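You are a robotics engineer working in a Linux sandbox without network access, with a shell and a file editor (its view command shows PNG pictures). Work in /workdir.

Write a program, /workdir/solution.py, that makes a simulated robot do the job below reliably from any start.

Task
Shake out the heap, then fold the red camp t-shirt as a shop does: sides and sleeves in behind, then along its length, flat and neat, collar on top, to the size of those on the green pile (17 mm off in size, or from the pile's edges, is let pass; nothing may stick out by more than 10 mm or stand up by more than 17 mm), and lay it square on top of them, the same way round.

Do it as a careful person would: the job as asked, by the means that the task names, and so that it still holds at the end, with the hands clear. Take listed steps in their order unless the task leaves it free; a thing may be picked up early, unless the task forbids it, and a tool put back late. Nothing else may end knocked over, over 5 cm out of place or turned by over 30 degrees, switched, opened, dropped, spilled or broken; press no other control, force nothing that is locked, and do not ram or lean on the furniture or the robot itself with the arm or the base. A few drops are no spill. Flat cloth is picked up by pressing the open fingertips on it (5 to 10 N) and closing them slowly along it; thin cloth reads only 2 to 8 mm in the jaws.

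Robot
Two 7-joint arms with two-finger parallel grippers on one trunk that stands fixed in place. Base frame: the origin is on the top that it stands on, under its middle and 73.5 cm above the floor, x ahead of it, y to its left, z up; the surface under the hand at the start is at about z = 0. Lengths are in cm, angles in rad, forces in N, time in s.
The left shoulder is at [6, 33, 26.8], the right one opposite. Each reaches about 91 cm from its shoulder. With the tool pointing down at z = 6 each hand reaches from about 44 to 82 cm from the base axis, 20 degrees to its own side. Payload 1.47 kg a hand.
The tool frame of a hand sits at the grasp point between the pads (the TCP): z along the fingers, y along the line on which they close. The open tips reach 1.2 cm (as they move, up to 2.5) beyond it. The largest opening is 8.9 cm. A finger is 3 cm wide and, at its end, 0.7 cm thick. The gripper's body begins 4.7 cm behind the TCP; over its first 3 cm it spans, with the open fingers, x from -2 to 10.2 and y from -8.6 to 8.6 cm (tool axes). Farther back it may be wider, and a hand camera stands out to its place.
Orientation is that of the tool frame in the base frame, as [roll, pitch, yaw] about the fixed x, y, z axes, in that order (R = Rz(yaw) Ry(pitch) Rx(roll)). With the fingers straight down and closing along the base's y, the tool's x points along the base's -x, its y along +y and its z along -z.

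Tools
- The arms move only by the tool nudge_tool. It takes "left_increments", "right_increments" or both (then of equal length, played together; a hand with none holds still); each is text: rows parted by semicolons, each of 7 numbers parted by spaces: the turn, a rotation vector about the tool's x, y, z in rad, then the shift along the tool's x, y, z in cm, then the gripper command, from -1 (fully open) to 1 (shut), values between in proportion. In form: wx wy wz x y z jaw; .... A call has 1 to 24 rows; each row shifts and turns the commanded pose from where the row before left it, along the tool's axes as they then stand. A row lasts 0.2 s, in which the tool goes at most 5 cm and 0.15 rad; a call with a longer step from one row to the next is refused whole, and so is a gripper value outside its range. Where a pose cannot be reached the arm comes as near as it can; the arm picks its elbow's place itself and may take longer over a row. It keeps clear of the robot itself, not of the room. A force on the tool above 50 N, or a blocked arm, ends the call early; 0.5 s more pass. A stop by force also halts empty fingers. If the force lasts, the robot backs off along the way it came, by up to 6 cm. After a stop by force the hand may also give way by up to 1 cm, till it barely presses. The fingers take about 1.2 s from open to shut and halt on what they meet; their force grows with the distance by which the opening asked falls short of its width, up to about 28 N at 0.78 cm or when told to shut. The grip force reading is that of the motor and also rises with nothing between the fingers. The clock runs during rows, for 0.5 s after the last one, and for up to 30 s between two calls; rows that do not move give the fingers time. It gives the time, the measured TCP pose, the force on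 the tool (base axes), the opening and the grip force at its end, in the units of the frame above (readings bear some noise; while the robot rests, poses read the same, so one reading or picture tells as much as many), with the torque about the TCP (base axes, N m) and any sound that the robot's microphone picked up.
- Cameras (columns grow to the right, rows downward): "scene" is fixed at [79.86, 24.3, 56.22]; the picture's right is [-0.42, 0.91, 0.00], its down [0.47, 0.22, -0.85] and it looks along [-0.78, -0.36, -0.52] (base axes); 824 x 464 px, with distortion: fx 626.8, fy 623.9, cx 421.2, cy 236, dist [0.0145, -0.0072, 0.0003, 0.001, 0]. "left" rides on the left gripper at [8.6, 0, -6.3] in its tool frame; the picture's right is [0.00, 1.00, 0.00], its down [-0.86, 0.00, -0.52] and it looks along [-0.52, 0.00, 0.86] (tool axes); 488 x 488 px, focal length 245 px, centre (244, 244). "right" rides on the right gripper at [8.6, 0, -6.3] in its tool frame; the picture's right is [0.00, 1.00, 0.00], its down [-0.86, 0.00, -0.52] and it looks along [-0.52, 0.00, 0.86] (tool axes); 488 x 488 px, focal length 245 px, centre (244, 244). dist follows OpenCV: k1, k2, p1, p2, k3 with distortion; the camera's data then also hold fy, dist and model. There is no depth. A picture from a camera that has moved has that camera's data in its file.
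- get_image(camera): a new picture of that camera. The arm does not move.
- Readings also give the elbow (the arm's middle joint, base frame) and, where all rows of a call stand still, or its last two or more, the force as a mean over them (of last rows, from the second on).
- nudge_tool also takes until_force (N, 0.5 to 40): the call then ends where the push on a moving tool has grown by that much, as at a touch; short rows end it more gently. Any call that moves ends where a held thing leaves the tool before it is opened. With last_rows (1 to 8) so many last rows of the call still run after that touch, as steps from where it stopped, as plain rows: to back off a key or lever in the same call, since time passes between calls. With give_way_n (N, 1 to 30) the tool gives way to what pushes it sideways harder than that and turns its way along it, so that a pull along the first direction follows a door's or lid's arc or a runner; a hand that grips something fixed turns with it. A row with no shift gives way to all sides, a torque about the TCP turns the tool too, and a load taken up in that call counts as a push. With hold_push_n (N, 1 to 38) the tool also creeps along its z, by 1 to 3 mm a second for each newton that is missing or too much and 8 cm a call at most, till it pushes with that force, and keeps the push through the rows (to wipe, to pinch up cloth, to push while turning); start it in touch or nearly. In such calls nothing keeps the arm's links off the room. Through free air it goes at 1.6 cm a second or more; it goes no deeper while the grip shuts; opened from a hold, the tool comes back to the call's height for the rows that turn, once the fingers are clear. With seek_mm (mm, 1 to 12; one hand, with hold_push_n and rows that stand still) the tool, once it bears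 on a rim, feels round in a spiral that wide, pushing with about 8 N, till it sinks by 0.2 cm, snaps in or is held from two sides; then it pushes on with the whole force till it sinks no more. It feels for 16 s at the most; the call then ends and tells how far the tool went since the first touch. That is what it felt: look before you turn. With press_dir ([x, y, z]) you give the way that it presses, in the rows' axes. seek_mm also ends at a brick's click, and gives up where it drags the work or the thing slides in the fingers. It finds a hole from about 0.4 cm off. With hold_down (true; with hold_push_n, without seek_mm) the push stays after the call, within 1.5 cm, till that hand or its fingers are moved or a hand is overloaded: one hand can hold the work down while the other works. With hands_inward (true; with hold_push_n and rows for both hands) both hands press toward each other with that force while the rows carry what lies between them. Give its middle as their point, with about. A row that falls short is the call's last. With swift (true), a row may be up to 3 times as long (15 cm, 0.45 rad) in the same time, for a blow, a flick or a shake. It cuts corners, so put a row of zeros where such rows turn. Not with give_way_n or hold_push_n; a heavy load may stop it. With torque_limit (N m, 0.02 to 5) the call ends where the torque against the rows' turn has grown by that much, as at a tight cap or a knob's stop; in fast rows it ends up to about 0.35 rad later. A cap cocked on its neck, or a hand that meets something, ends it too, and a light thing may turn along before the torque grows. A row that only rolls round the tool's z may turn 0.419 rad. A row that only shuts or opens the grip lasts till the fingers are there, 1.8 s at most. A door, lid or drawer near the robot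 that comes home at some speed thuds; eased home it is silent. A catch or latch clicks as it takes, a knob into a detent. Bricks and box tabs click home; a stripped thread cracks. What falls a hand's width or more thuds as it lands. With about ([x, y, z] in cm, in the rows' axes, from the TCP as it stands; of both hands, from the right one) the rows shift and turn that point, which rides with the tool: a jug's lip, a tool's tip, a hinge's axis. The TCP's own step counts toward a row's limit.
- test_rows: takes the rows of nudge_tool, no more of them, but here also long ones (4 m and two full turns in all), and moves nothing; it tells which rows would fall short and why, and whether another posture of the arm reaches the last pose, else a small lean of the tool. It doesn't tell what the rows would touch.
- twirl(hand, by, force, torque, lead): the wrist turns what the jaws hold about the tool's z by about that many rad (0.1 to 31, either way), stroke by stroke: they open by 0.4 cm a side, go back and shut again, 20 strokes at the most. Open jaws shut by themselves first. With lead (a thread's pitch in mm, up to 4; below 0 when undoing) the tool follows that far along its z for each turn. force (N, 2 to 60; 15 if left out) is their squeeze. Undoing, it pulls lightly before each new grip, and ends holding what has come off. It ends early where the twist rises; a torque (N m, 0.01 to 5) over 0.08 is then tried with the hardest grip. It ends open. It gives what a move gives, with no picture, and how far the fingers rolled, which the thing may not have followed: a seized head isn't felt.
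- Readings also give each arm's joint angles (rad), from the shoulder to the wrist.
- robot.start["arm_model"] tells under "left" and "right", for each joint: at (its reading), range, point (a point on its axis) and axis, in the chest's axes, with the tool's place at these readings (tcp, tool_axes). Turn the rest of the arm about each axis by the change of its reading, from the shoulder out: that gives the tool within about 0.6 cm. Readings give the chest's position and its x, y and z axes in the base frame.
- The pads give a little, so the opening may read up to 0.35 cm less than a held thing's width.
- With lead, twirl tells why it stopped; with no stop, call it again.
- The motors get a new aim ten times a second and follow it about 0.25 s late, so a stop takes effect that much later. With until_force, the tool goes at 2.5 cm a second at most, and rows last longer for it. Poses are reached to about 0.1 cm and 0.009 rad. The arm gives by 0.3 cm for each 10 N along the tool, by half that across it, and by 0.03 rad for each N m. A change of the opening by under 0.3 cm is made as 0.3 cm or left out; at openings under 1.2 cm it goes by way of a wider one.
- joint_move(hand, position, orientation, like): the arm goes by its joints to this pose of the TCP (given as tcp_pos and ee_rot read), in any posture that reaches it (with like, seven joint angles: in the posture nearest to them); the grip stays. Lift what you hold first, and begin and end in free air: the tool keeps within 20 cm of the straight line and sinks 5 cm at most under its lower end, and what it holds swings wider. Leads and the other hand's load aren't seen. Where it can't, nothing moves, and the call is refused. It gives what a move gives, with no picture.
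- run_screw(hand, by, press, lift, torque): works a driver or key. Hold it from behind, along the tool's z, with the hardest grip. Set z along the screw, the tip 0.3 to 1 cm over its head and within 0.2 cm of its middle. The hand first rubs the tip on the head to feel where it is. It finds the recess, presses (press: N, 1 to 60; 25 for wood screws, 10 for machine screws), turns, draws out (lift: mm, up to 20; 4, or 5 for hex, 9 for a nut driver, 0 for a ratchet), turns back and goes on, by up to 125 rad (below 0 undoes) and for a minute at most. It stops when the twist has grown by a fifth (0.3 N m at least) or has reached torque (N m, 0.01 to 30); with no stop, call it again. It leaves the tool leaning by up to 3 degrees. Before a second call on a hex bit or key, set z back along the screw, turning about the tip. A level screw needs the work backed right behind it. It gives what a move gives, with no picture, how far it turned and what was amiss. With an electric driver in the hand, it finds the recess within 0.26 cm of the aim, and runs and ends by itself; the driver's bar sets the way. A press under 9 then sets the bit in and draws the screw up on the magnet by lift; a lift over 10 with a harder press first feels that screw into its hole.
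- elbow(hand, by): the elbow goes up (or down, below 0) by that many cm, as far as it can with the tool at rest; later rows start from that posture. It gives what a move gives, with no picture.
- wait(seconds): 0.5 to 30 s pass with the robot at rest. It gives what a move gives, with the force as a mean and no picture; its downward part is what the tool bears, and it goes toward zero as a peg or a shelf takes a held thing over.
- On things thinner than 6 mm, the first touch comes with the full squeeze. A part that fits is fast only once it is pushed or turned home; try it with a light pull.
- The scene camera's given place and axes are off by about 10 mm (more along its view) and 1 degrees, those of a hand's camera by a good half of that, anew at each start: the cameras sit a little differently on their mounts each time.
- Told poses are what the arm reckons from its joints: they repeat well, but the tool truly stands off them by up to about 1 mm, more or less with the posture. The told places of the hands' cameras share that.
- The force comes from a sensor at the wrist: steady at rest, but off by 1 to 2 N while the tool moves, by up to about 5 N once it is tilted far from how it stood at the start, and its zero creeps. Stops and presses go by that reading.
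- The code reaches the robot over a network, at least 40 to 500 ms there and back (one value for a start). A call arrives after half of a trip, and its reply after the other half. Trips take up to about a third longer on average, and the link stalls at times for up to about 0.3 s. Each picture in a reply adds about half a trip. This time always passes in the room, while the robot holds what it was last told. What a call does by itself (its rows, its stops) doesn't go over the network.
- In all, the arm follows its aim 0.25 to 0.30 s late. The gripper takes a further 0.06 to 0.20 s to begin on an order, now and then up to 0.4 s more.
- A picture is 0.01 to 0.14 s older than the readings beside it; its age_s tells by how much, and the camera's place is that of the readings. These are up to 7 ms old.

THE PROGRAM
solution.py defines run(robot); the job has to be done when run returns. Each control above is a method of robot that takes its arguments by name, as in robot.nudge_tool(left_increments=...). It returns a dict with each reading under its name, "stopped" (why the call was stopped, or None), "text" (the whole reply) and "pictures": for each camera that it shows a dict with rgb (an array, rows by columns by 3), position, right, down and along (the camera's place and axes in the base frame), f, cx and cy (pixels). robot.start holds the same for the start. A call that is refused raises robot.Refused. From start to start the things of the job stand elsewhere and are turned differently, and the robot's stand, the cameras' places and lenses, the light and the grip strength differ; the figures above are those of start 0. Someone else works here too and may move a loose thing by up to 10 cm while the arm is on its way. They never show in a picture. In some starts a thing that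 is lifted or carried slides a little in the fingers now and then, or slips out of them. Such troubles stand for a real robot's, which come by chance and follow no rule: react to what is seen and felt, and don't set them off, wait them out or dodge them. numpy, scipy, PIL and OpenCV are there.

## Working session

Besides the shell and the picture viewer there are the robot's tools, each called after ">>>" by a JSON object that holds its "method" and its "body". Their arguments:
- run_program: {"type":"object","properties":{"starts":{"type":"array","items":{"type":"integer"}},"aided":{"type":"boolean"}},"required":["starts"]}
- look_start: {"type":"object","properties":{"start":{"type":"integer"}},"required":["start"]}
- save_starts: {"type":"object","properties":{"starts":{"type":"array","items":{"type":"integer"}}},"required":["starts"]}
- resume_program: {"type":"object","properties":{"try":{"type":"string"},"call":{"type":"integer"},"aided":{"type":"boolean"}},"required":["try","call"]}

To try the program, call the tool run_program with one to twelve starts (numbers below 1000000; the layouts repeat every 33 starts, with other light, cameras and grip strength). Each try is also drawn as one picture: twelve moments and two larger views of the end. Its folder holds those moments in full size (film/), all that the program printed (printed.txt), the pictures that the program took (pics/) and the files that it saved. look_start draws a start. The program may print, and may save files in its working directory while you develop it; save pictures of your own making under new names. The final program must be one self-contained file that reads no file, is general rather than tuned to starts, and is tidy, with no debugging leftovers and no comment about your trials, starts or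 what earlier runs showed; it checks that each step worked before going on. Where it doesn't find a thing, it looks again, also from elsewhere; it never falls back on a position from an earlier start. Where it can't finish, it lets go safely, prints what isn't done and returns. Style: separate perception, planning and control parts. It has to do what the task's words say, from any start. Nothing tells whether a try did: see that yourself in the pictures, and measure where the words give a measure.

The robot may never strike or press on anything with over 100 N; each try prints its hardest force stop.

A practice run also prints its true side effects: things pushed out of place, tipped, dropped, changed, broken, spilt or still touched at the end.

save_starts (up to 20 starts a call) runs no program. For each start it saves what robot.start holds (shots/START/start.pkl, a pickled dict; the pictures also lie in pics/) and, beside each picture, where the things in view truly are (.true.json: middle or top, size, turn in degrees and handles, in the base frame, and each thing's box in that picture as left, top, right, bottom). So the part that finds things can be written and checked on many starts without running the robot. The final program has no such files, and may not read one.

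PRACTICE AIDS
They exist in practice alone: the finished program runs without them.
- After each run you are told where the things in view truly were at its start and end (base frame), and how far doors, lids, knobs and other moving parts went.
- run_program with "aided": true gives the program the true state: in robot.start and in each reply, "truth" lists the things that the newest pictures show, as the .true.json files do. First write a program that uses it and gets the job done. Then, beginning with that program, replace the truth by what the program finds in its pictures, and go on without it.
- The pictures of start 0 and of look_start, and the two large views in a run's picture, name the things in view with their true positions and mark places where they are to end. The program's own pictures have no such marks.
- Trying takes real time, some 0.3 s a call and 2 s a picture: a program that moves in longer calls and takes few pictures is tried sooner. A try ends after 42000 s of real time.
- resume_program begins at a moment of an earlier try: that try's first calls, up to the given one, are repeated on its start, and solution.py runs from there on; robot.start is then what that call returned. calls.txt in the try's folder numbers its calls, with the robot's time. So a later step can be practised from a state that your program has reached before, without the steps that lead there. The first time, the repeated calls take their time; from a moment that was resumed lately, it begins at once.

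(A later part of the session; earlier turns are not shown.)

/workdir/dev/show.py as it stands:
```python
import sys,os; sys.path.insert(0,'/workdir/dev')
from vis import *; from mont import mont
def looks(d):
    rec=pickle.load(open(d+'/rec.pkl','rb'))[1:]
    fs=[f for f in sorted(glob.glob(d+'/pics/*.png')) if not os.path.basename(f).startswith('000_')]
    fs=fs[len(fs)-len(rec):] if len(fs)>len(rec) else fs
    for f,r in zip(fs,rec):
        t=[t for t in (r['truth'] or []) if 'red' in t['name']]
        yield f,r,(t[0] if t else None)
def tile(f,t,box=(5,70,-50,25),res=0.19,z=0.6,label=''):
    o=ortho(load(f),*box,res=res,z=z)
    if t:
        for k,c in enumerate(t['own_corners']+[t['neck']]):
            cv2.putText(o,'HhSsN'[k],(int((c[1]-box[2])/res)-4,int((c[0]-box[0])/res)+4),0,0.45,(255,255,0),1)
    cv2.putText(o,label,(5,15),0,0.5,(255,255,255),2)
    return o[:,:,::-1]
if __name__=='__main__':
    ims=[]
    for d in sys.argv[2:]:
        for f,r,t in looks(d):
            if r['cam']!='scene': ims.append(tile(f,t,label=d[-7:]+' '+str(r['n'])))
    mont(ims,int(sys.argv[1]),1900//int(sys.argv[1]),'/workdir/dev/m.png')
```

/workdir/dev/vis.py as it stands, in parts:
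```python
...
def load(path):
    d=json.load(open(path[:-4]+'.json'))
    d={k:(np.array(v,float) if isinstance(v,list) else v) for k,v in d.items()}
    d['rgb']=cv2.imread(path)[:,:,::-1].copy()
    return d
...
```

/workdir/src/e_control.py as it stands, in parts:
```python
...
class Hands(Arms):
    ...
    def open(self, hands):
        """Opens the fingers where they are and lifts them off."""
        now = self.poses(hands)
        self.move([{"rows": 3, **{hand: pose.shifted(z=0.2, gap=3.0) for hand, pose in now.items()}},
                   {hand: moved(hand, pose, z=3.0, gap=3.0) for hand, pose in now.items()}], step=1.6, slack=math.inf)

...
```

```bash
cd /workdir && ls runs | tail -30; cat dev/sh.py; python3 dev/sv.py 4 028_20; cat runs/028_start20/log.txt | cut -c1-200 | grep -v '] test' | head -150
```

```text
024_start5
024_start6
024_start7
024_start8
024_start9
025_start21
025_start22
025_start23
025_start24
025_start26
025_start27
025_start28
025_start29
025_start32
026_start0
026_start22
026_start27
026_start8
028_start0
028_start1
028_start14
028_start18
028_start20
028_start25
028_start29
028_start3
028_start4
028_start6
028_start8
028_start9
import sys; sys.path.insert(0,'/workdir/dev')
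from show import *
exec("".join(open(f'/workdir/src/{n}.py').read() for n in ('a_head','b_maps','c_things')))
def views(d,skip=('survey',)):
    rec=pickle.load(open(d+'/rec.pkl','rb')); M=rec[0].get('notes',{}).get('mounts') or {h:np.zeros(6) for h in HANDS}
    for f,r,t in looks(d):
        if r['cam']!='scene' and not any(s in r['tag'] for s in skip): yield View(r['cam'],load(f),M[r['cam']]),r,t
def top(v,t,label,c=None,half=(27,30),res=0.1,z=0.6):
    c=v.eye[:2] if c is None else c
    X,Y=np.meshgrid(np.arange(-half[0],half[0],res)+c[0],np.arange(-half[1],half[1],res)+c[1],indexing='ij')
    im=cv2.remap(v.rgb,v.pixel(np.stack([X,Y],-1),z).astype(np.float32),None,cv2.INTER_CUBIC)[:,:,::-1].copy()
    if t:
        for k,q in enumerate(t['own_corners']+[t['neck']]):
            cv2.putText(im,'HhSsN'[k],(int((q[1]-Y[0,0])/res)-4,int((q[0]-X[0,0])/res)+4),0,0.5,(0,255,255),1)
        label+=f" z{t['top_z']}"
    cv2.putText(im,label,(5,22),0,0.7,(255,255,255),2); return im
if __name__=='__main__':
    cols=int(sys.argv[1]); ims=[top(v,t,d.split('/')[-1].replace('start','')+' '+str(r['n'])) for d in sys.argv[2:] for v,r,t in views(d)]
    mont(ims,cols,min(600,1900//cols),'/workdir/dev/m.png')
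[1] survey/travel t=3.6 real=3 | l [28.8,36.7,47.9] F[0.2,-0.1,-0.2] g4.0 e51 | r [28.8,-36.8,47.9] F[-0.1,-0.1,0.1] g4.0 e51 
[2] look left survey/survey [[[16.8, -1.6, 0.1], [22.8, -3.6, 0.1], [29.9, -4.3, 0.2], [13.7, -6.9, 0.1]], [26.7, -7.6, 1.7], 0.2, 9.2]
[3] look right survey/survey [[[16.8, -1.6, 0.1], [22.8, -3.6, 0.1], [29.9, -4.3, 0.2], [13.7, -6.9, 0.1]], [26.7, -7.6, 1.7], 0.2, 9.2]
[4] survey/travel t=7.4 real=7 | l [35.2,20.1,49.8] F[0.3,0.0,0.1] g4.0 e54 | r [35.1,-19.9,49.7] F[-0.3,0.0,0.0] g4.0 e54 
[5] look left survey/survey [[[16.8, -1.6, 0.1], [22.8, -3.6, 0.1], [29.9, -4.3, 0.2], [13.7, -6.9, 0.1]], [26.7, -7.6, 1.7], 0.2, 9.2]
[6] look right survey/survey [[[16.8, -1.6, 0.1], [22.8, -3.6, 0.1], [29.9, -4.3, 0.2], [13.7, -6.9, 0.1]], [26.7, -7.6, 1.7], 0.2, 9.2]
[7] survey/travel t=9.7 real=11 | l [22.0,34.0,51.9] F[0.1,0.1,-0.1] g4.0 e48 | r [22.1,-34.1,51.9] F[-0.1,-0.3,0.1] g4.0 e48 
[8] look left survey/survey [[[16.8, -1.6, 0.1], [22.8, -3.6, 0.1], [29.9, -4.3, 0.2], [13.7, -6.9, 0.1]], [26.7, -7.6, 1.7], 0.2, 9.2]
[9] look right survey/survey [[[16.8, -1.6, 0.1], [22.8, -3.6, 0.1], [29.9, -4.3, 0.2], [13.7, -6.9, 0.1]], [26.7, -7.6, 1.7], 0.2, 9.2]
[10] survey/travel t=13.5 real=14 | l [39.8,15.3,37.9] F[0.1,0.3,0.1] g4.0 e54 | r [39.7,-15.1,37.8] F[-0.2,-0.3,-0.1] g4.0 e54 
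[11] look left survey/survey [[[16.8, -1.6, 0.1], [22.8, -3.6, 0.1], [29.9, -4.3, 0.2], [13.7, -6.9, 0.1]], [26.7, -7.6, 1.7], 0.2, 9.2]
[12] look right survey/survey [[[16.8, -1.6, 0.1], [22.8, -3.6, 0.1], [29.9, -4.3, 0.2], [13.7, -6.9, 0.1]], [26.7, -7.6, 1.7], 0.2, 9.2]
[13] look/travel t=22.4 real=35 | l [22.8,29.4,41.8] F[0.0,0.3,0.2] g4.0 e44 | r [26.9,-47.1,30.6] F[-0.1,0.1,-0.3] g4.0 e51 
[14] look left seek/look [[[16.8, -1.6, 0.1], [22.8, -3.6, 0.1], [29.9, -4.3, 0.2], [13.7, -6.9, 0.1]], [26.7, -7.6, 1.7], 0.2, 9.2]
[15] look/travel t=26.5 real=39 | l [27.0,46.9,30.6] F[0.2,0.0,-0.1] g4.0 e49 | r [15.0,-4.6,49.9] F[0.1,0.0,0.1] g4.0 e48 
[16] look right seek/look [[[16.8, -1.6, 0.1], [22.8, -3.6, 0.1], [29.9, -4.3, 0.2], [13.7, -6.9, 0.1]], [26.7, -7.6, 1.7], 0.2, 9.2]
[18] trail/take t=30.9 real=43 | l [26.9,47.1,30.6] F[0.2,0.1,0.0] g4.0 e49 | r [21.3,2.9,15.4] F[-0.3,-0.3,-0.3] g4.0 e56 
[19] trail/take t=32.5 real=55 | l [26.9,47.1,30.6] F[0.2,0.2,0.0] g4.0 e49 | r [21.4,2.8,3.8] F[0.0,-0.3,1.4] g4.03 e55 
[20] trail/take t=41.4 real=247 | l [26.9,47.1,30.6] F[0.3,0.0,0.0] g4.0 e49 | r [21.4,2.9,3.3] F[-0.3,-0.3,5.7] g0.89 e55 
[21] trail/carry t=45.1 real=311 | l [26.9,47.1,30.6] F[0.3,0.0,0.1] g4.0 e49 | r [32.9,-20.0,58.3] F[0.0,0.0,-0.8] g0.48 e56 
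[22] shake/carry t=48.1 real=360 | l [26.9,47.1,30.6] F[0.3,0.0,0.1] g4.0 e49 | r [32.9,-20.0,58.4] F[-0.2,-0.2,-0.5] g0.48 e56 
[23] trail/carry t=53.6 real=449 | l [26.9,47.1,30.6] F[0.3,0.1,0.3] g4.0 e49 | r [33.0,-58.1,4.5] F[0.5,0.9,1.4] g0.48 e56 
[24] open_out/release t=55.6 real=483 | l [26.9,47.1,30.6] F[0.3,0.1,0.4] g4.0 e49 | r [32.9,-61.1,7.5] F[0.2,-0.1,0.0] g2.04 e56 
[25] look/travel t=57.1 real=488 | l [26.9,47.1,30.6] F[0.2,0.1,0.4] g4.0 e49 | r [33.0,-61.1,17.5] F[0.1,0.2,-0.2] g2.04 e56 
[26] look/travel t=60.3 real=490 | l [27.1,47.0,30.5] F[0.1,0.1,0.2] g4.0 e49 | r [26.2,-32.0,49.9] F[0.1,0.1,0.0] g3.85 e48 
[27] look right seek/look [[[41.2, -51.9, 0.9], [37.5, -54.7, 0.1], [31.0, -35.0, 0.1], [31.4, -27.8, 0.7]], [28.1, -29.9, 0.5], 0.29, 6.1]
[28] look/travel t=62.7 real=493 | l [27.0,47.1,30.4] F[0.1,0.1,0.2] g4.0 e49 | r [24.4,-44.5,49.9] F[-0.1,-0.1,-0.1] g3.85 e51 
[29] look right seek/look [[[41.2, -51.9, 0.9], [37.5, -54.7, 0.1], [31.0, -35.0, 0.1], [31.4, -27.8, 0.7]], [28.1, -29.9, 0.5], 0.29, 6.1]
[31] trail/take t=66.4 real=496 | l [27.1,47.0,30.5] F[0.2,0.3,0.1] g4.0 e49 | r [31.6,-29.8,15.5] F[-0.1,-0.3,0.2] g3.85 e52 
[32] trail/take t=68.0 real=504 | l [27.1,47.0,30.5] F[0.1,0.1,0.1] g4.0 e49 | r [31.6,-29.8,3.7] F[-0.3,-0.5,0.6] g3.85 e56 
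[33] trail/take t=76.9 real=655 | l [27.1,47.0,30.5] F[-0.1,0.2,0.0] g4.0 e49 | r [31.8,-29.8,2.9] F[-0.7,0.6,6.7] g0.63 e56 
[34] trail/carry t=81.1 real=713 | l [27.1,47.0,30.6] F[0.1,0.3,0.1] g4.0 e49 | r [33.0,-20.2,58.3] F[-0.1,0.0,-0.7] g0.41 e56 
[35] shake/carry t=84.0 real=747 | l [27.1,47.0,30.6] F[0.3,0.3,0.0] g4.0 e49 | r [33.0,-20.2,58.4] F[0.1,-0.1,-0.9] g0.41 e56 
[36] trail/carry t=89.3 real=814 | l [27.1,47.0,30.6] F[0.2,0.2,0.0] g4.0 e49 | r [33.0,-58.1,4.4] F[-0.1,-0.1,0.3] g0.41 e56 
[37] look/travel t=93.2 real=872 | l [26.4,-18.0,42.0] F[0.0,0.3,0.4] g4.0 e52 | r [33.0,-58.0,4.5] F[0.3,0.4,0.1] g0.41 e56 
[38] look left take_far_tip/look [[[23.8, -32.5, 2.0], [42.6, -20.7, 1.7], [28.5, -21.6, 0.1], [32.3, -55.5, 1.8]], [33.0, -42.9, 0.2], 0.39, 4.0]
[40] take_far_tip/take t=96.8 real=923 | l [27.4,-22.7,15.5] F[0.1,0.1,0.3] g4.0 e43 | r [33.0,-58.0,4.5] F[0.2,0.2,-0.1] g0.41 e56 
[41] take_far_tip/take t=98.4 real=946 | l [27.6,-22.7,3.6] F[0.2,0.5,0.4] g4.0 e39 | r [33.0,-58.0,4.5] F[0.1,0.2,0.1] g0.41 e56 
[42] take_far_tip/take t=103.3 real=1027 | l [27.6,-22.9,2.8] F[-0.1,1.7,6.4] g0.37 e39 | r [32.9,-58.0,4.5] F[0.0,0.3,-0.1] g0.41 e56 
[43] take_far_tip/carry t=106.4 real=1080 | l [40.0,-10.2,43.2] F[0.2,0.0,0.0] g0.37 e49 | r [40.0,-45.9,43.5] F[0.0,0.1,-0.5] g0.41 e56 
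[44] stretch/carry t=108.8 real=1119 | l [40.0,-7.7,43.1] F[0.2,-1.0,-0.1] g0.37 e50 | r [40.0,-48.3,43.4] F[-0.2,1.0,-0.4] g0.41 e56 STOP stopped in row 9 (left hand): the force on the tool changed b
[45] shake/carry t=111.1 real=1163 | l [40.0,-7.7,43.2] F[0.2,-0.9,0.0] g0.37 e51 | r [40.0,-48.3,43.4] F[0.0,0.8,-0.6] g0.41 e56 
[46] drape/carry t=115.8 real=1255 | l [17.9,-8.4,3.4] F[0.8,0.2,0.3] g0.37 e47 | r [18.0,-47.7,3.5] F[1.3,0.1,3.0] g0.41 e53 
[47] drape/release t=119.5 real=1316 | l [14.5,-8.5,6.3] F[0.2,0.4,-0.1] g2.04 e48 | r [14.5,-47.7,6.5] F[0.2,-0.5,-0.4] g1.96 e37 
[48] look/travel t=120.8 real=1328 | l [14.5,-8.4,17.5] F[0.5,-0.1,-0.4] g2.04 e50 | r [16.5,-51.2,17.5] F[0.0,-0.3,-0.4] g1.96 e37 
[49] look/travel t=124.9 real=1333 | l [27.2,46.8,30.4] F[0.2,0.4,0.2] g4.03 e26 | r [27.1,-28.0,49.8] F[0.1,-0.3,0.0] g4.0 e49 
[50] look right seek/look [[[46.4, -44.3, 1.0], [43.4, -14.2, 0.2], [17.5, -8.2, 1.0], [13.7, -45.4, 3.6]], [25.3, -32.1, 0.2], 0.68, 4.6]
[51] look right seek/look [[[46.4, -44.3, 1.0], [43.4, -14.2, 0.2], [17.5, -8.2, 1.0], [13.7, -45.4, 3.6]], [25.3, -32.1, 0.2], 0.68, 4.6]
[53] take_hem/take t=130.3 real=1339 | l [43.3,-15.5,15.5] F[0.2,0.3,0.2] g3.74 e36 | r [45.6,-42.8,15.6] F[0.0,-0.3,-0.3] g3.66 e56 
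[54] take_hem/take t=131.9 real=1344 | l [43.2,-15.6,3.0] F[0.2,0.2,0.6] g3.74 e31 | r [45.6,-42.7,3.1] F[0.0,-0.3,0.1] g3.66 e55 
[55] take_hem/take t=134.6 real=1387 | l [41.7,-15.8,2.9] F[1.2,-0.3,5.6] g0.55 e31 | r [44.1,-42.9,2.7] F[1.4,-0.1,4.8] g0.33 e55 
[56] take_hem/carry t=138.7 real=1435 | l [39.6,9.0,51.2] F[0.5,0.4,0.3] g0.55 e50 | r [35.9,-17.4,51.1] F[0.1,0.0,-0.5] g0.33 e56 
[57] stretch/carry t=140.7 real=1455 | l [39.7,10.2,51.3] F[0.2,-0.3,0.0] g0.55 e50 | r [35.8,-18.4,51.1] F[0.2,0.5,-0.2] g0.33 e56 
[58] shake/carry t=143.1 real=1479 | l [39.7,10.2,51.3] F[0.0,-0.3,-0.2] g0.55 e50 | r [35.8,-18.5,51.2] F[0.3,0.2,-0.5] g0.33 e56 
[59] drape/carry t=147.1 real=1522 | l [47.5,8.8,30.4] F[0.3,0.2,0.0] g0.55 e39 | r [43.4,-19.1,30.6] F[0.3,0.2,-0.3] g0.33 e56 
[60] drape/carry t=151.1 real=1572 | l [17.9,12.6,3.2] F[0.4,0.3,0.4] g0.55 e27 | r [14.1,-14.3,3.4] F[0.7,-0.4,0.9] g0.33 e54 
[61] drape/release t=153.3 real=1595 | l [18.0,12.6,3.2] F[0.4,0.3,0.1] g2.0 e28 | r [13.2,-14.2,3.4] F[0.1,-0.3,0.0] g2.0 e54  left hand out of reach, approached as far as the arm can: row 4 (row 4: 
[62] look/travel t=154.9 real=1605 | l [17.9,12.6,17.6] F[0.3,0.3,-0.3] g2.0 e31 | r [13.4,-13.4,17.4] F[0.1,-0.5,-0.1] g2.0 e45 
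[63] look/travel t=159.0 real=1608 | l [27.0,47.0,30.6] F[0.2,0.1,0.1] g4.0 e33 | r [29.0,-2.6,49.8] F[0.3,-0.2,0.0] g3.85 e56 
[64] look right seek/look [[[12.3, -15.7, 1.6], [18.4, 13.2, 1.2], [50.9, 18.1, 1.0], [41.2, -24.2, 0.1]], [54.8, -7.2, -1.8], 0.97, 2.2]
## laid out: 0.99 of the outline is in place
[65] look right seek/look [[[12.3, -15.7, 1.6], [18.4, 13.2, 1.2], [50.9, 18.1, 1.0], [41.2, -24.2, 0.1]], [54.8, -7.2, -1.8], 0.97, 2.2]
[67] pull_sleeves/take t=162.7 real=1612 | l [27.0,47.0,30.5] F[0.2,0.1,0.1] g4.0 e33 | r [39.1,-25.6,15.6] F[0.2,-0.4,-0.1] g3.85 e54 
[68] pull_sleeves/take t=164.4 real=1618 | l [27.0,47.0,30.5] F[0.2,0.2,0.1] g4.0 e33 | r [38.9,-25.4,3.2] F[0.4,-0.3,0.2] g3.85 e56 
[69] pull_sleeves/take t=167.6 real=1659 | l [27.0,47.0,30.5] F[0.1,0.2,0.0] g4.0 e33 | r [39.3,-23.7,2.7] F[1.1,-0.6,3.6] g0.3 e56 
[70] pull_sleeves/carry t=169.4 real=1686 | l [27.0,47.0,30.5] F[0.2,0.2,-0.1] g4.0 e33 | r [41.6,-27.5,3.3] F[0.1,0.1,0.1] g0.3 e55 
[71] pull_sleeves/release t=171.8 real=1709 | l [27.0,47.0,30.5] F[0.1,0.4,0.2] g4.0 e33 | r [41.0,-31.5,6.3] F[0.1,-0.3,-0.2] g2.0 e56 
[72] look/travel t=173.8 real=1717 | l [27.0,47.0,30.5] F[0.2,0.2,0.0] g4.0 e33 | r [41.0,-31.4,17.4] F[0.2,-0.3,-0.3] g2.0 e53 
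[73] look/travel t=176.4 real=1719 | l [27.0,47.0,30.5] F[0.1,0.3,-0.1] g4.0 e33 | r [28.9,-2.9,49.9] F[0.4,-0.3,-0.4] g4.0 e49 
[74] look right seek/look [[[14.5, -19.9, 1.5], [19.0, 9.4, 1.3], [51.3, 16.1, 1.1], [43.7, -29.4, 0.1]], [54.8, -9.1, -3.3], 0.96, 1.9]
[75] look right seek/look [[[14.5, -19.9, 1.5], [19.0, 9.4, 1.3], [51.3, 16.1, 1.1], [43.7, -29.4, 0.1]], [54.8, -9.1, -3.3], 0.96, 1.9]
[77] fold_side/take t=181.2 real=1724 | l [16.6,-19.9,15.7] F[-0.2,-0.3,-0.1] g3.4 e53 | r [44.5,-30.3,15.5] F[0.0,0.0,-0.1] g3.74 e54 
[78] fold_side/take t=183.7 real=1741 | l [16.5,-19.7,3.0] F[0.0,0.0,0.2] g3.4 e49 | r [44.1,-30.5,3.2] F[0.1,-0.7,-0.2] g3.74 e54 
[79] fold_side/take t=186.4 real=1781 | l [16.7,-18.4,2.8] F[-0.3,-1.3,5.9] g0.44 e50 | r [44.4,-28.9,2.8] F[-0.4,-0.7,5.5] g0.41 e54 
[80] fold_side/carry t=190.0 real=1839 | l [17.7,-8.8,3.5] F[0.2,0.3,0.7] g0.3 e54 | r [47.1,-5.0,4.0] F[-0.1,-0.7,0.2] g0.37 e46 
[81] fold_side/release t=192.3 real=1868 | l [18.1,-5.7,6.4] F[-0.1,0.0,-0.6] g2.0 e56 | r [47.5,-1.8,7.0] F[-0.1,-0.6,-0.2] g2.0 e46 
[82] look/travel t=194.3 real=1871 | l [18.0,-6.9,17.5] F[-0.1,0.1,-0.1] g2.0 e56 | r [47.4,-2.5,17.5] F[0.4,-0.3,-0.1] g2.0 e53 
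[83] look/travel t=197.6 real=1874 | l [27.3,46.9,30.5] F[0.1,0.0,-0.2] g4.03 e32 | r [28.8,-2.8,49.8] F[0.1,-0.2,-0.1] g4.03 e56 
[84] look right seek/look [[[15.8, -6.7, 1.4], [19.0, 9.2, 1.3], [51.4, 16.0, 1.1], [46.4, -5.9, 2.2]], [54.8, -9.2, -3.3], 0.72, 2.2]
## the first side: 1.3 cm off
[86] fold_side/take t=201.3 real=1878 | l [50.1,16.1,15.2] F[-0.3,0.0,-0.1] g3.74 e42 | r [20.3,10.6,15.6] F[0.1,-0.5,-0.2] g3.44 e56 
[87] fold_side/take t=203.7 real=1893 | l [50.2,16.2,3.1] F[0.0,0.0,0.0] g3.74 e38 | r [20.6,10.4,3.0] F[-0.1,-0.4,0.1] g3.44 e52 
[88] fold_side/take t=206.4 real=1938 | l [50.2,14.5,2.9] F[-0.5,1.7,6.3] g0.22 e38 | r [20.5,9.2,2.8] F[-0.2,1.0,4.7] g0.22 e53 
[89] fold_side/carry t=209.7 real=1988 | l [48.3,-9.2,4.0] F[-0.1,0.1,0.7] g0.22 e36 | r [19.8,0.7,3.6] F[-0.6,0.1,0.3] g0.22 e56 
[90] fold_side/release t=211.7 real=2016 | l [47.9,-12.3,7.1] F[0.1,0.2,0.1] g2.04 e36 | r [19.6,-2.5,6.5] F[0.1,0.0,-0.5] g2.0 e56 
[91] look/travel t=214.4 real=2019 | l [48.0,-11.7,17.5] F[0.0,-0.2,0.0] g2.04 e40 | r [19.8,-1.3,17.5] F[0.1,-0.3,-0.2] g2.0 e55 
[92] look/travel t=217.9 real=2021 | l [26.7,46.9,30.5] F[-0.2,0.6,0.0] g4.03 e29 | r [29.1,-2.9,49.8] F[-0.2,-0.9,0.0] g3.85 e56 
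[93] look right seek/look [[[15.8, -6.8, 1.4], [17.8, 1.2, 0.5], [49.5, -9.9, 1.7], [46.4, -5.9, 1.8]], [54.7, -9.2, -3.4], 0.54, 2.6]
## the width: 0.8 cm off
[95] draw_in/take t=221.9 real=2025 | l [16.7,3.6,15.3] F[-0.2,0.0,0.1] g3.74 e55 | r [14.9,-10.7,15.4] F[-0.1,-0.6,0.1] g3.85 e44 
[96] draw_in/take t=224.1 real=2036 | l [16.9,3.5,3.7] F[-0.1,0.0,0.3] g3.74 e56 | r [14.8,-10.8,3.7] F[0.0,-0.2,0.1] g3.85 e55 
[97] draw_in/take t=226.8 real=2079 | l [18.6,3.2,2.9] F[-1.6,-0.1,5.3] g0.3 e56 | r [16.5,-10.9,3.0] F[-1.4,-0.8,5.7] g0.44 e56 
[98] draw_in/carry t=228.5 real=2112 | l [15.0,3.8,3.2] F[0.1,0.0,0.0] g0.3 e56 | r [12.8,-10.6,3.4] F[0.4,-0.5,0.1] g0.22 e55 
[99] draw_in/release t=230.6 real=2136 | l [11.9,4.2,6.1] F[0.2,0.0,-0.5] g2.0 e56 | r [9.7,-10.3,6.3] F[0.1,-0.4,-0.2] g2.0 e53 
[100] look/travel t=232.0 real=2137 | l [12.0,4.1,17.5] F[-0.2,0.0,0.0] g2.0 e54 | r [9.8,-10.2,17.5] F[0.4,-0.7,-0.3] g2.0 e47 
[101] look/travel t=236.1 real=2140 | l [27.1,47.0,30.5] F[-0.2,0.1,-0.2] g4.07 e36 | r [29.0,-2.6,49.8] F[-0.1,-0.5,0.1] g4.0 e56 
[102] look right seek/look [[[12.0, -6.2, 1.1], [14.7, 1.7, 0.4], [45.9, -9.7, 1.7], [43.0, -5.6, 1.8]], [53.9, -9.3, 0.0], 0.56, 2.4]
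## the width: 0.9 cm off
[105] fold_length/take t=240.5 real=2146 | l [53.2,0.1,15.5] F[-0.1,0.2,-0.1] g4.4 e46 | r [51.6,-16.0,15.7] F[-0.1,-0.4,0.0] g4.59 e55 
[106] fold_length/take t=242.2 real=2150 | l [53.0,0.1,3.8] F[0.0,-0.1,0.2] g4.4 e42 | r [51.4,-16.1,3.6] F[0.3,-0.6,0.0] g4.59 e52 
[107] fold_length/take t=244.8 real=2193 | l [51.1,0.3,3.0] F[0.6,-0.4,5.8] g0.44 e43 | r [49.4,-15.7,2.9] F[1.2,-0.2,4.9] g0.22 e53 
[108] fold_length/carry t=248.3 real=2255 | l [43.4,1.3,18.4] F[-0.3,0.5,-0.2] g0.41 e53 | r [41.6,-14.8,18.6] F[-0.2,-0.3,-0.3] g0.22 e56 
[109] fold_length/carry t=252.5 real=2331 | l [20.6,4.2,4.3] F[-0.5,-0.5,1.3] g0.44 e56 | r [18.5,-12.0,4.2] F[-0.6,-0.2,1.7] g0.22 e56 
[110] fold_length/release t=254.8 real=2369 | l [15.7,4.8,7.2] F[-0.2,-0.1,0.0] g2.04 e56 | r [13.6,-11.4,7.2] F[0.2,-0.7,0.1] g1.96 e52 
[111] look/travel t=256.2 real=2379 | l [16.0,4.8,17.5] F[0.0,0.2,-0.2] g2.04 e54 | r [14.0,-11.6,17.5] F[0.2,-0.4,0.1] g1.96 e49 
[112] look/travel t=259.8 real=2382 | l [22.9,29.4,41.8] F[-0.2,-0.2,0.0] g3.85 e39 | r [26.9,-47.0,30.5] F[0.0,-0.6,-0.1] g4.07 e43 
[113] look left seek/look [[[19.2, -7.4, 0.4], [21.9, 2.1, 0.4], [21.6, 0.1, 0.4], [23.8, -10.7, 0.8]], [16.1, -5.1, 0.2], 0.28, 4.1]
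[114] look/travel t=263.5 real=2385 | l [27.1,47.0,30.6] F[-0.2,-0.5,0.0] g3.85 e26 | r [20.9,-4.8,33.9] F[0.0,0.0,0.1] g4.07 e54 
[115] look right seek/look [[[19.2, -7.4, 0.4], [21.9, 2.1, 0.4], [21.6, 0.1, 0.4], [23.8, -10.7, 0.8]], [16.1, -5.1, 0.2], 0.28, 4.1]
## the size: 1.6 cm off
[117] stack/take t=267.2 real=2388 | l [22.4,6.2,15.2] F[-0.2,0.2,-0.2] g4.11 e32 | r [19.8,-13.3,15.3] F[0.0,-0.3,0.1] g4.4 e41 
[118] stack/take t=269.0 real=2397 | l [22.3,6.0,4.2] F[-0.1,0.4,-0.3] g4.11 e31 | r [20.0,-13.0,4.2] F[0.0,-0.4,0.2] g4.37 e53 
[119] stack/take t=271.7 real=2446 | l [22.0,3.7,3.2] F[-0.4,1.0,3.0] g0.48 e31 | r [20.2,-10.8,3.3] F[-0.5,-1.7,3.7] g0.44 e55 
[120] stack/carry t=274.7 real=2509 | l [35.4,1.9,28.6] F[-0.1,0.3,-0.6] g0.48 e38 | r [33.5,-12.8,28.7] F[0.2,-0.1,-0.3] g0.44 e47 
[123] stack/carry t=279.0 real=2603 | l [38.6,38.1,24.4] F[-0.1,0.2,-0.7] g0.48 e24 | r [39.7,23.4,24.9] F[-0.2,-0.4,-0.4] g0.44 e45 
[124] stack/carry t=282.2 real=2680 | l [23.2,37.1,8.5] F[0.0,0.5,0.3] g0.48 e21 | r [24.3,22.4,9.0] F[0.3,-0.2,0.8] g0.44 e47 
[125] stack/release t=284.7 real=2727 | l [22.8,42.1,13.5] F[-0.2,0.2,-0.4] g1.96 e23 | r [24.6,17.5,14.1] F[-0.1,-0.3,0.2] g1.96 e51 
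[126] look/travel t=287.1 real=2729 | l [25.1,41.7,17.5] F[-0.3,0.0,0.0] g1.96 e33 | r [24.6,17.8,17.5] F[0.0,-0.1,-0.2] g1.96 e51 
[127] look/travel t=291.1 real=2733 | l [22.4,29.5,38.9] F[-0.4,0.1,0.0] g3.96 e41 | r [26.8,-47.0,30.6] F[0.1,-0.6,-0.2] g3.85 e50 
[128] look left seek/look [[[24.6, 24.7, 5.4], [25.1, 35.0, 5.4], [26.1, 32.7, 5.6], [28.8, 23.3, 6.7]], [20.1, 25.9, 5.2], 0.29, 9.0]
## the size: 1.0 cm off
## the place on the pile: 1.5 cm off
[129] put_down/travel t=293.1 real=2735 | l [27.0,47.0,30.5] F[-0.1,-0.1,-0.3] g3.96 e37 | r [27.0,-46.9,30.5] F[0.0,-0.2,0.3] g3.85 e50 
## The red shirt lies folded on the green pile.
```

View /workdir/dev/m.png

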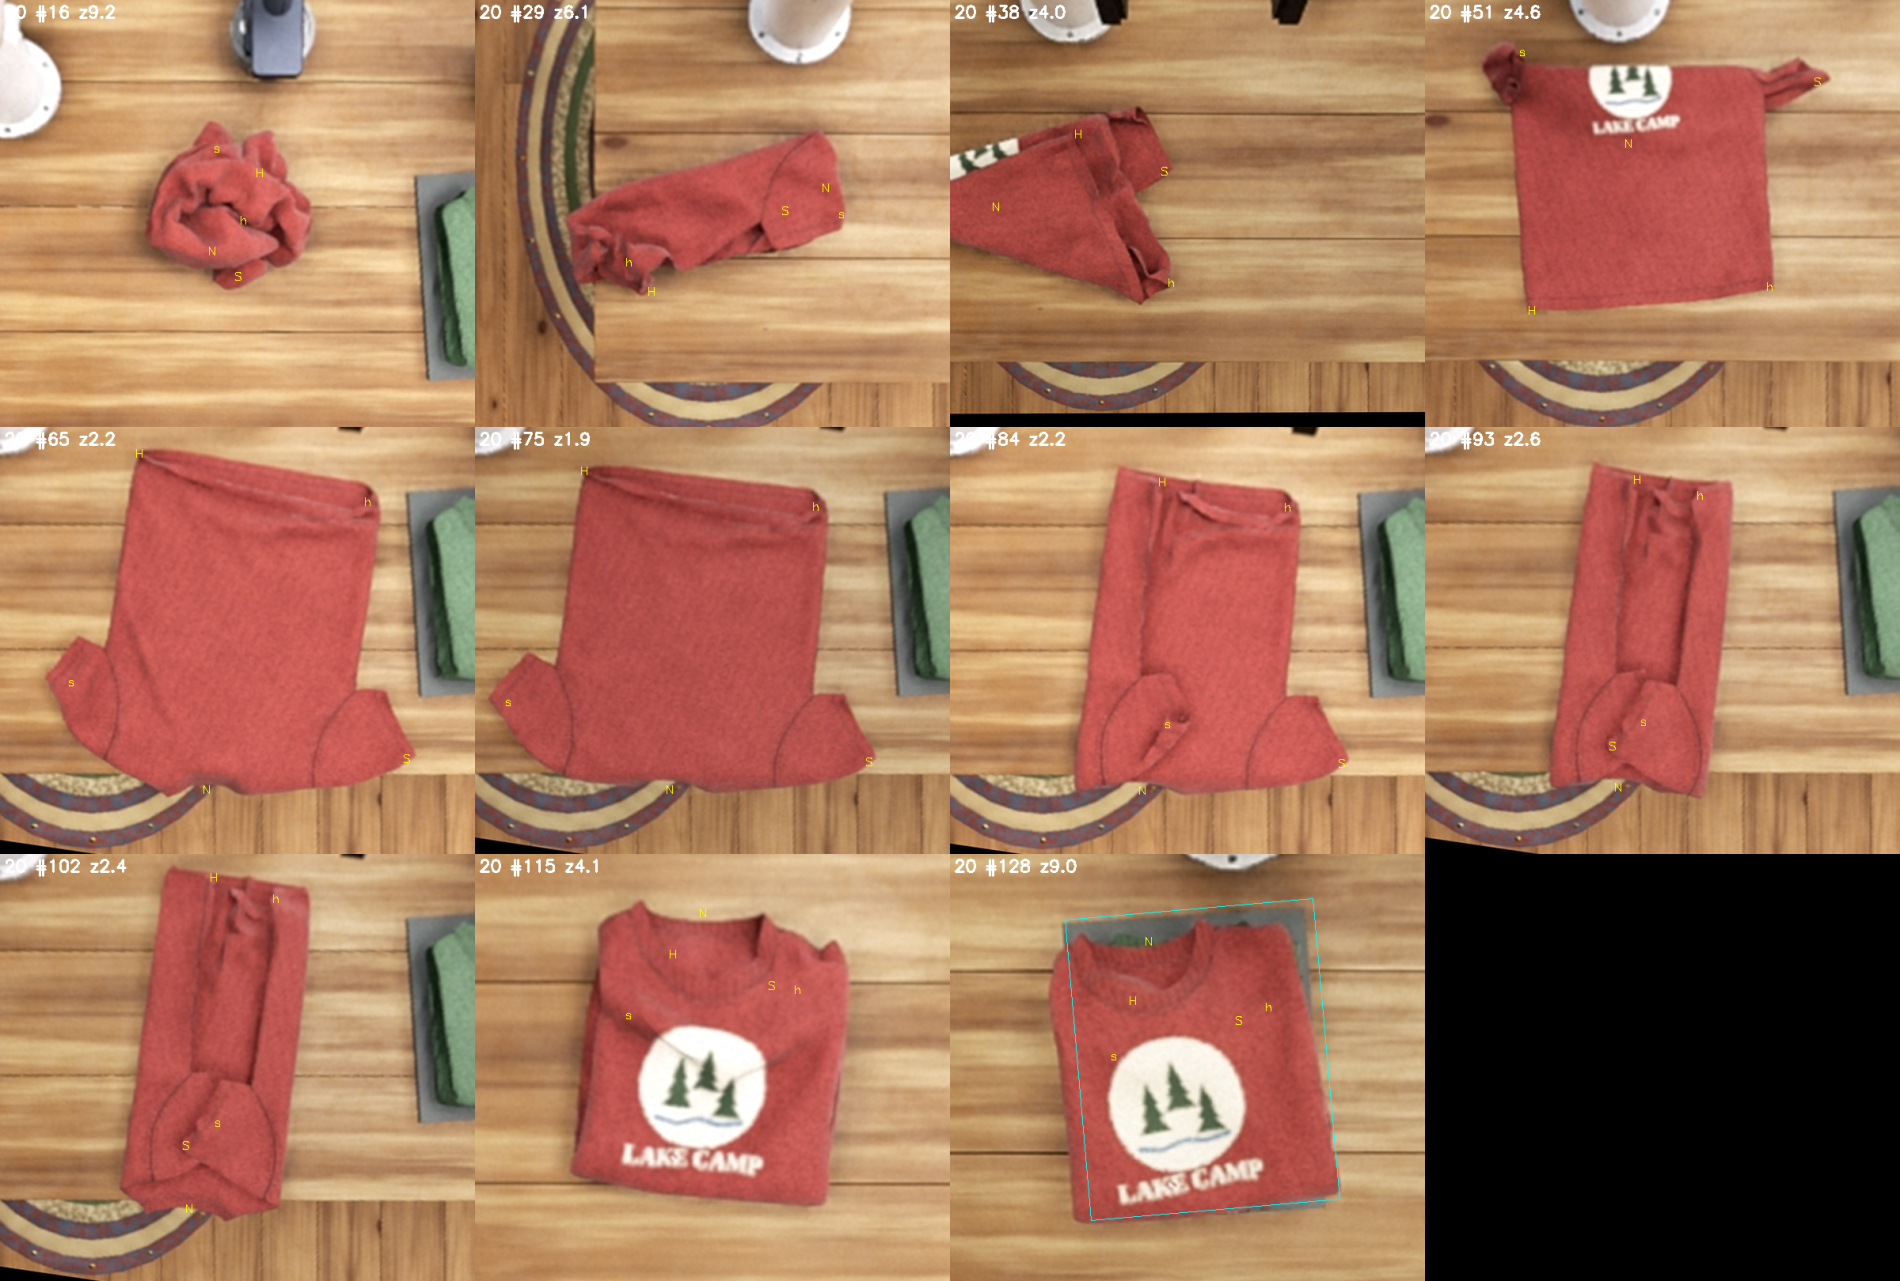

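```bash
cd /workdir && ls runs/028_start20; python3 -c "
import pickle,json
rec=pickle.load(open('runs/028_start20/rec.pkl','rb'))
for t in rec[-1]['truth']: print(json.dumps(t))
print()
for t in rec[0]['truth']: print(json.dumps(t))
"; cat runs/028_start20/printed.txt | tail; ls runs/028_start20/film; tail -5 runs/028_start20/calls.txt
```

```text
calls.txt
film
film.png
log.txt
pics
printed.txt
rec.pkl
solution.py
{"name": "red camp t-shirt", "centre": [30.8, 29.3, 6.5], "corners": [[38.8, 40.6, 6.9], [18.6, 36.5, 6.0], [21.3, 19.0, 6.1], [41.2, 20.6, 6.2]], "top_z": 9.0, "own_corners": [[24.6, 24.7, 5.4], [25.1, 35.0, 5.4], [26.1, 32.7, 5.6], [28.8, 23.3, 6.7]], "lies_open": 0.29, "neck": [20.1, 25.9, 5.2]}
{"name": "folded green t-shirt", "centre": [29.0, 30.0, 4.0], "size": [18.9, 22.9, 2.1], "yaw": 95.0, "tilt": 0, "foot_top_z": [3.0, 5.1]}
{"name": "folded green t-shirt", "centre": [28.9, 29.4, 1.9], "size": [18.9, 22.9, 2.1], "yaw": 92.0, "tilt": 0, "foot_top_z": [0.7, 3.1]}
{"name": "shirt board", "centre": [29.3, 29.7, 0.5], "size": [21.0, 26.0, 0.9], "yaw": 94.0, "tilt": 0, "foot_top_z": [0.0, 0.9]}

{"name": "red camp t-shirt", "centre": [21.1, -5.6, 2.9], "corners": [[21.3, 5.0, 1.3], [10.1, -7.8, 0.2], [23.9, -14.7, 5.6], [31.5, -5.0, 0.8]], "top_z": 9.2, "own_corners": [[16.8, -1.6, 0.1], [22.8, -3.6, 0.1], [29.9, -4.3, 0.2], [13.7, -6.9, 0.1]], "lies_open": 0.2, "neck": [26.7, -7.6, 1.7]}
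{"name": "folded green t-shirt", "centre": [29.0, 30.0, 4.0], "size": [18.9, 22.9, 2.1], "yaw": 95.0, "tilt": 0, "foot_top_z": [3.0, 5.1]}
{"name": "folded green t-shirt", "centre": [28.9, 29.4, 1.9], "size": [18.9, 22.9, 2.1], "yaw": 92.0, "tilt": 0, "foot_top_z": [0.7, 3.1]}
{"name": "shirt board", "centre": [29.3, 29.7, 0.5], "size": [21.0, 26.0, 0.9], "yaw": 94.0, "tilt": 0, "foot_top_z": [0.0, 0.9]}
00_0s.png
01_22s.png
02_48s.png
03_66s.png
04_89s.png
05_109s.png
06_125s.png
07_151s.png
08_176s.png
09_210s.png
10_252s.png
11_293s.png
125 284.7 s nudge_tool
126 287.1 s nudge_tool
127 291.1 s nudge_tool
128 291.3 s get_image
129 293.1 s nudge_tool
```

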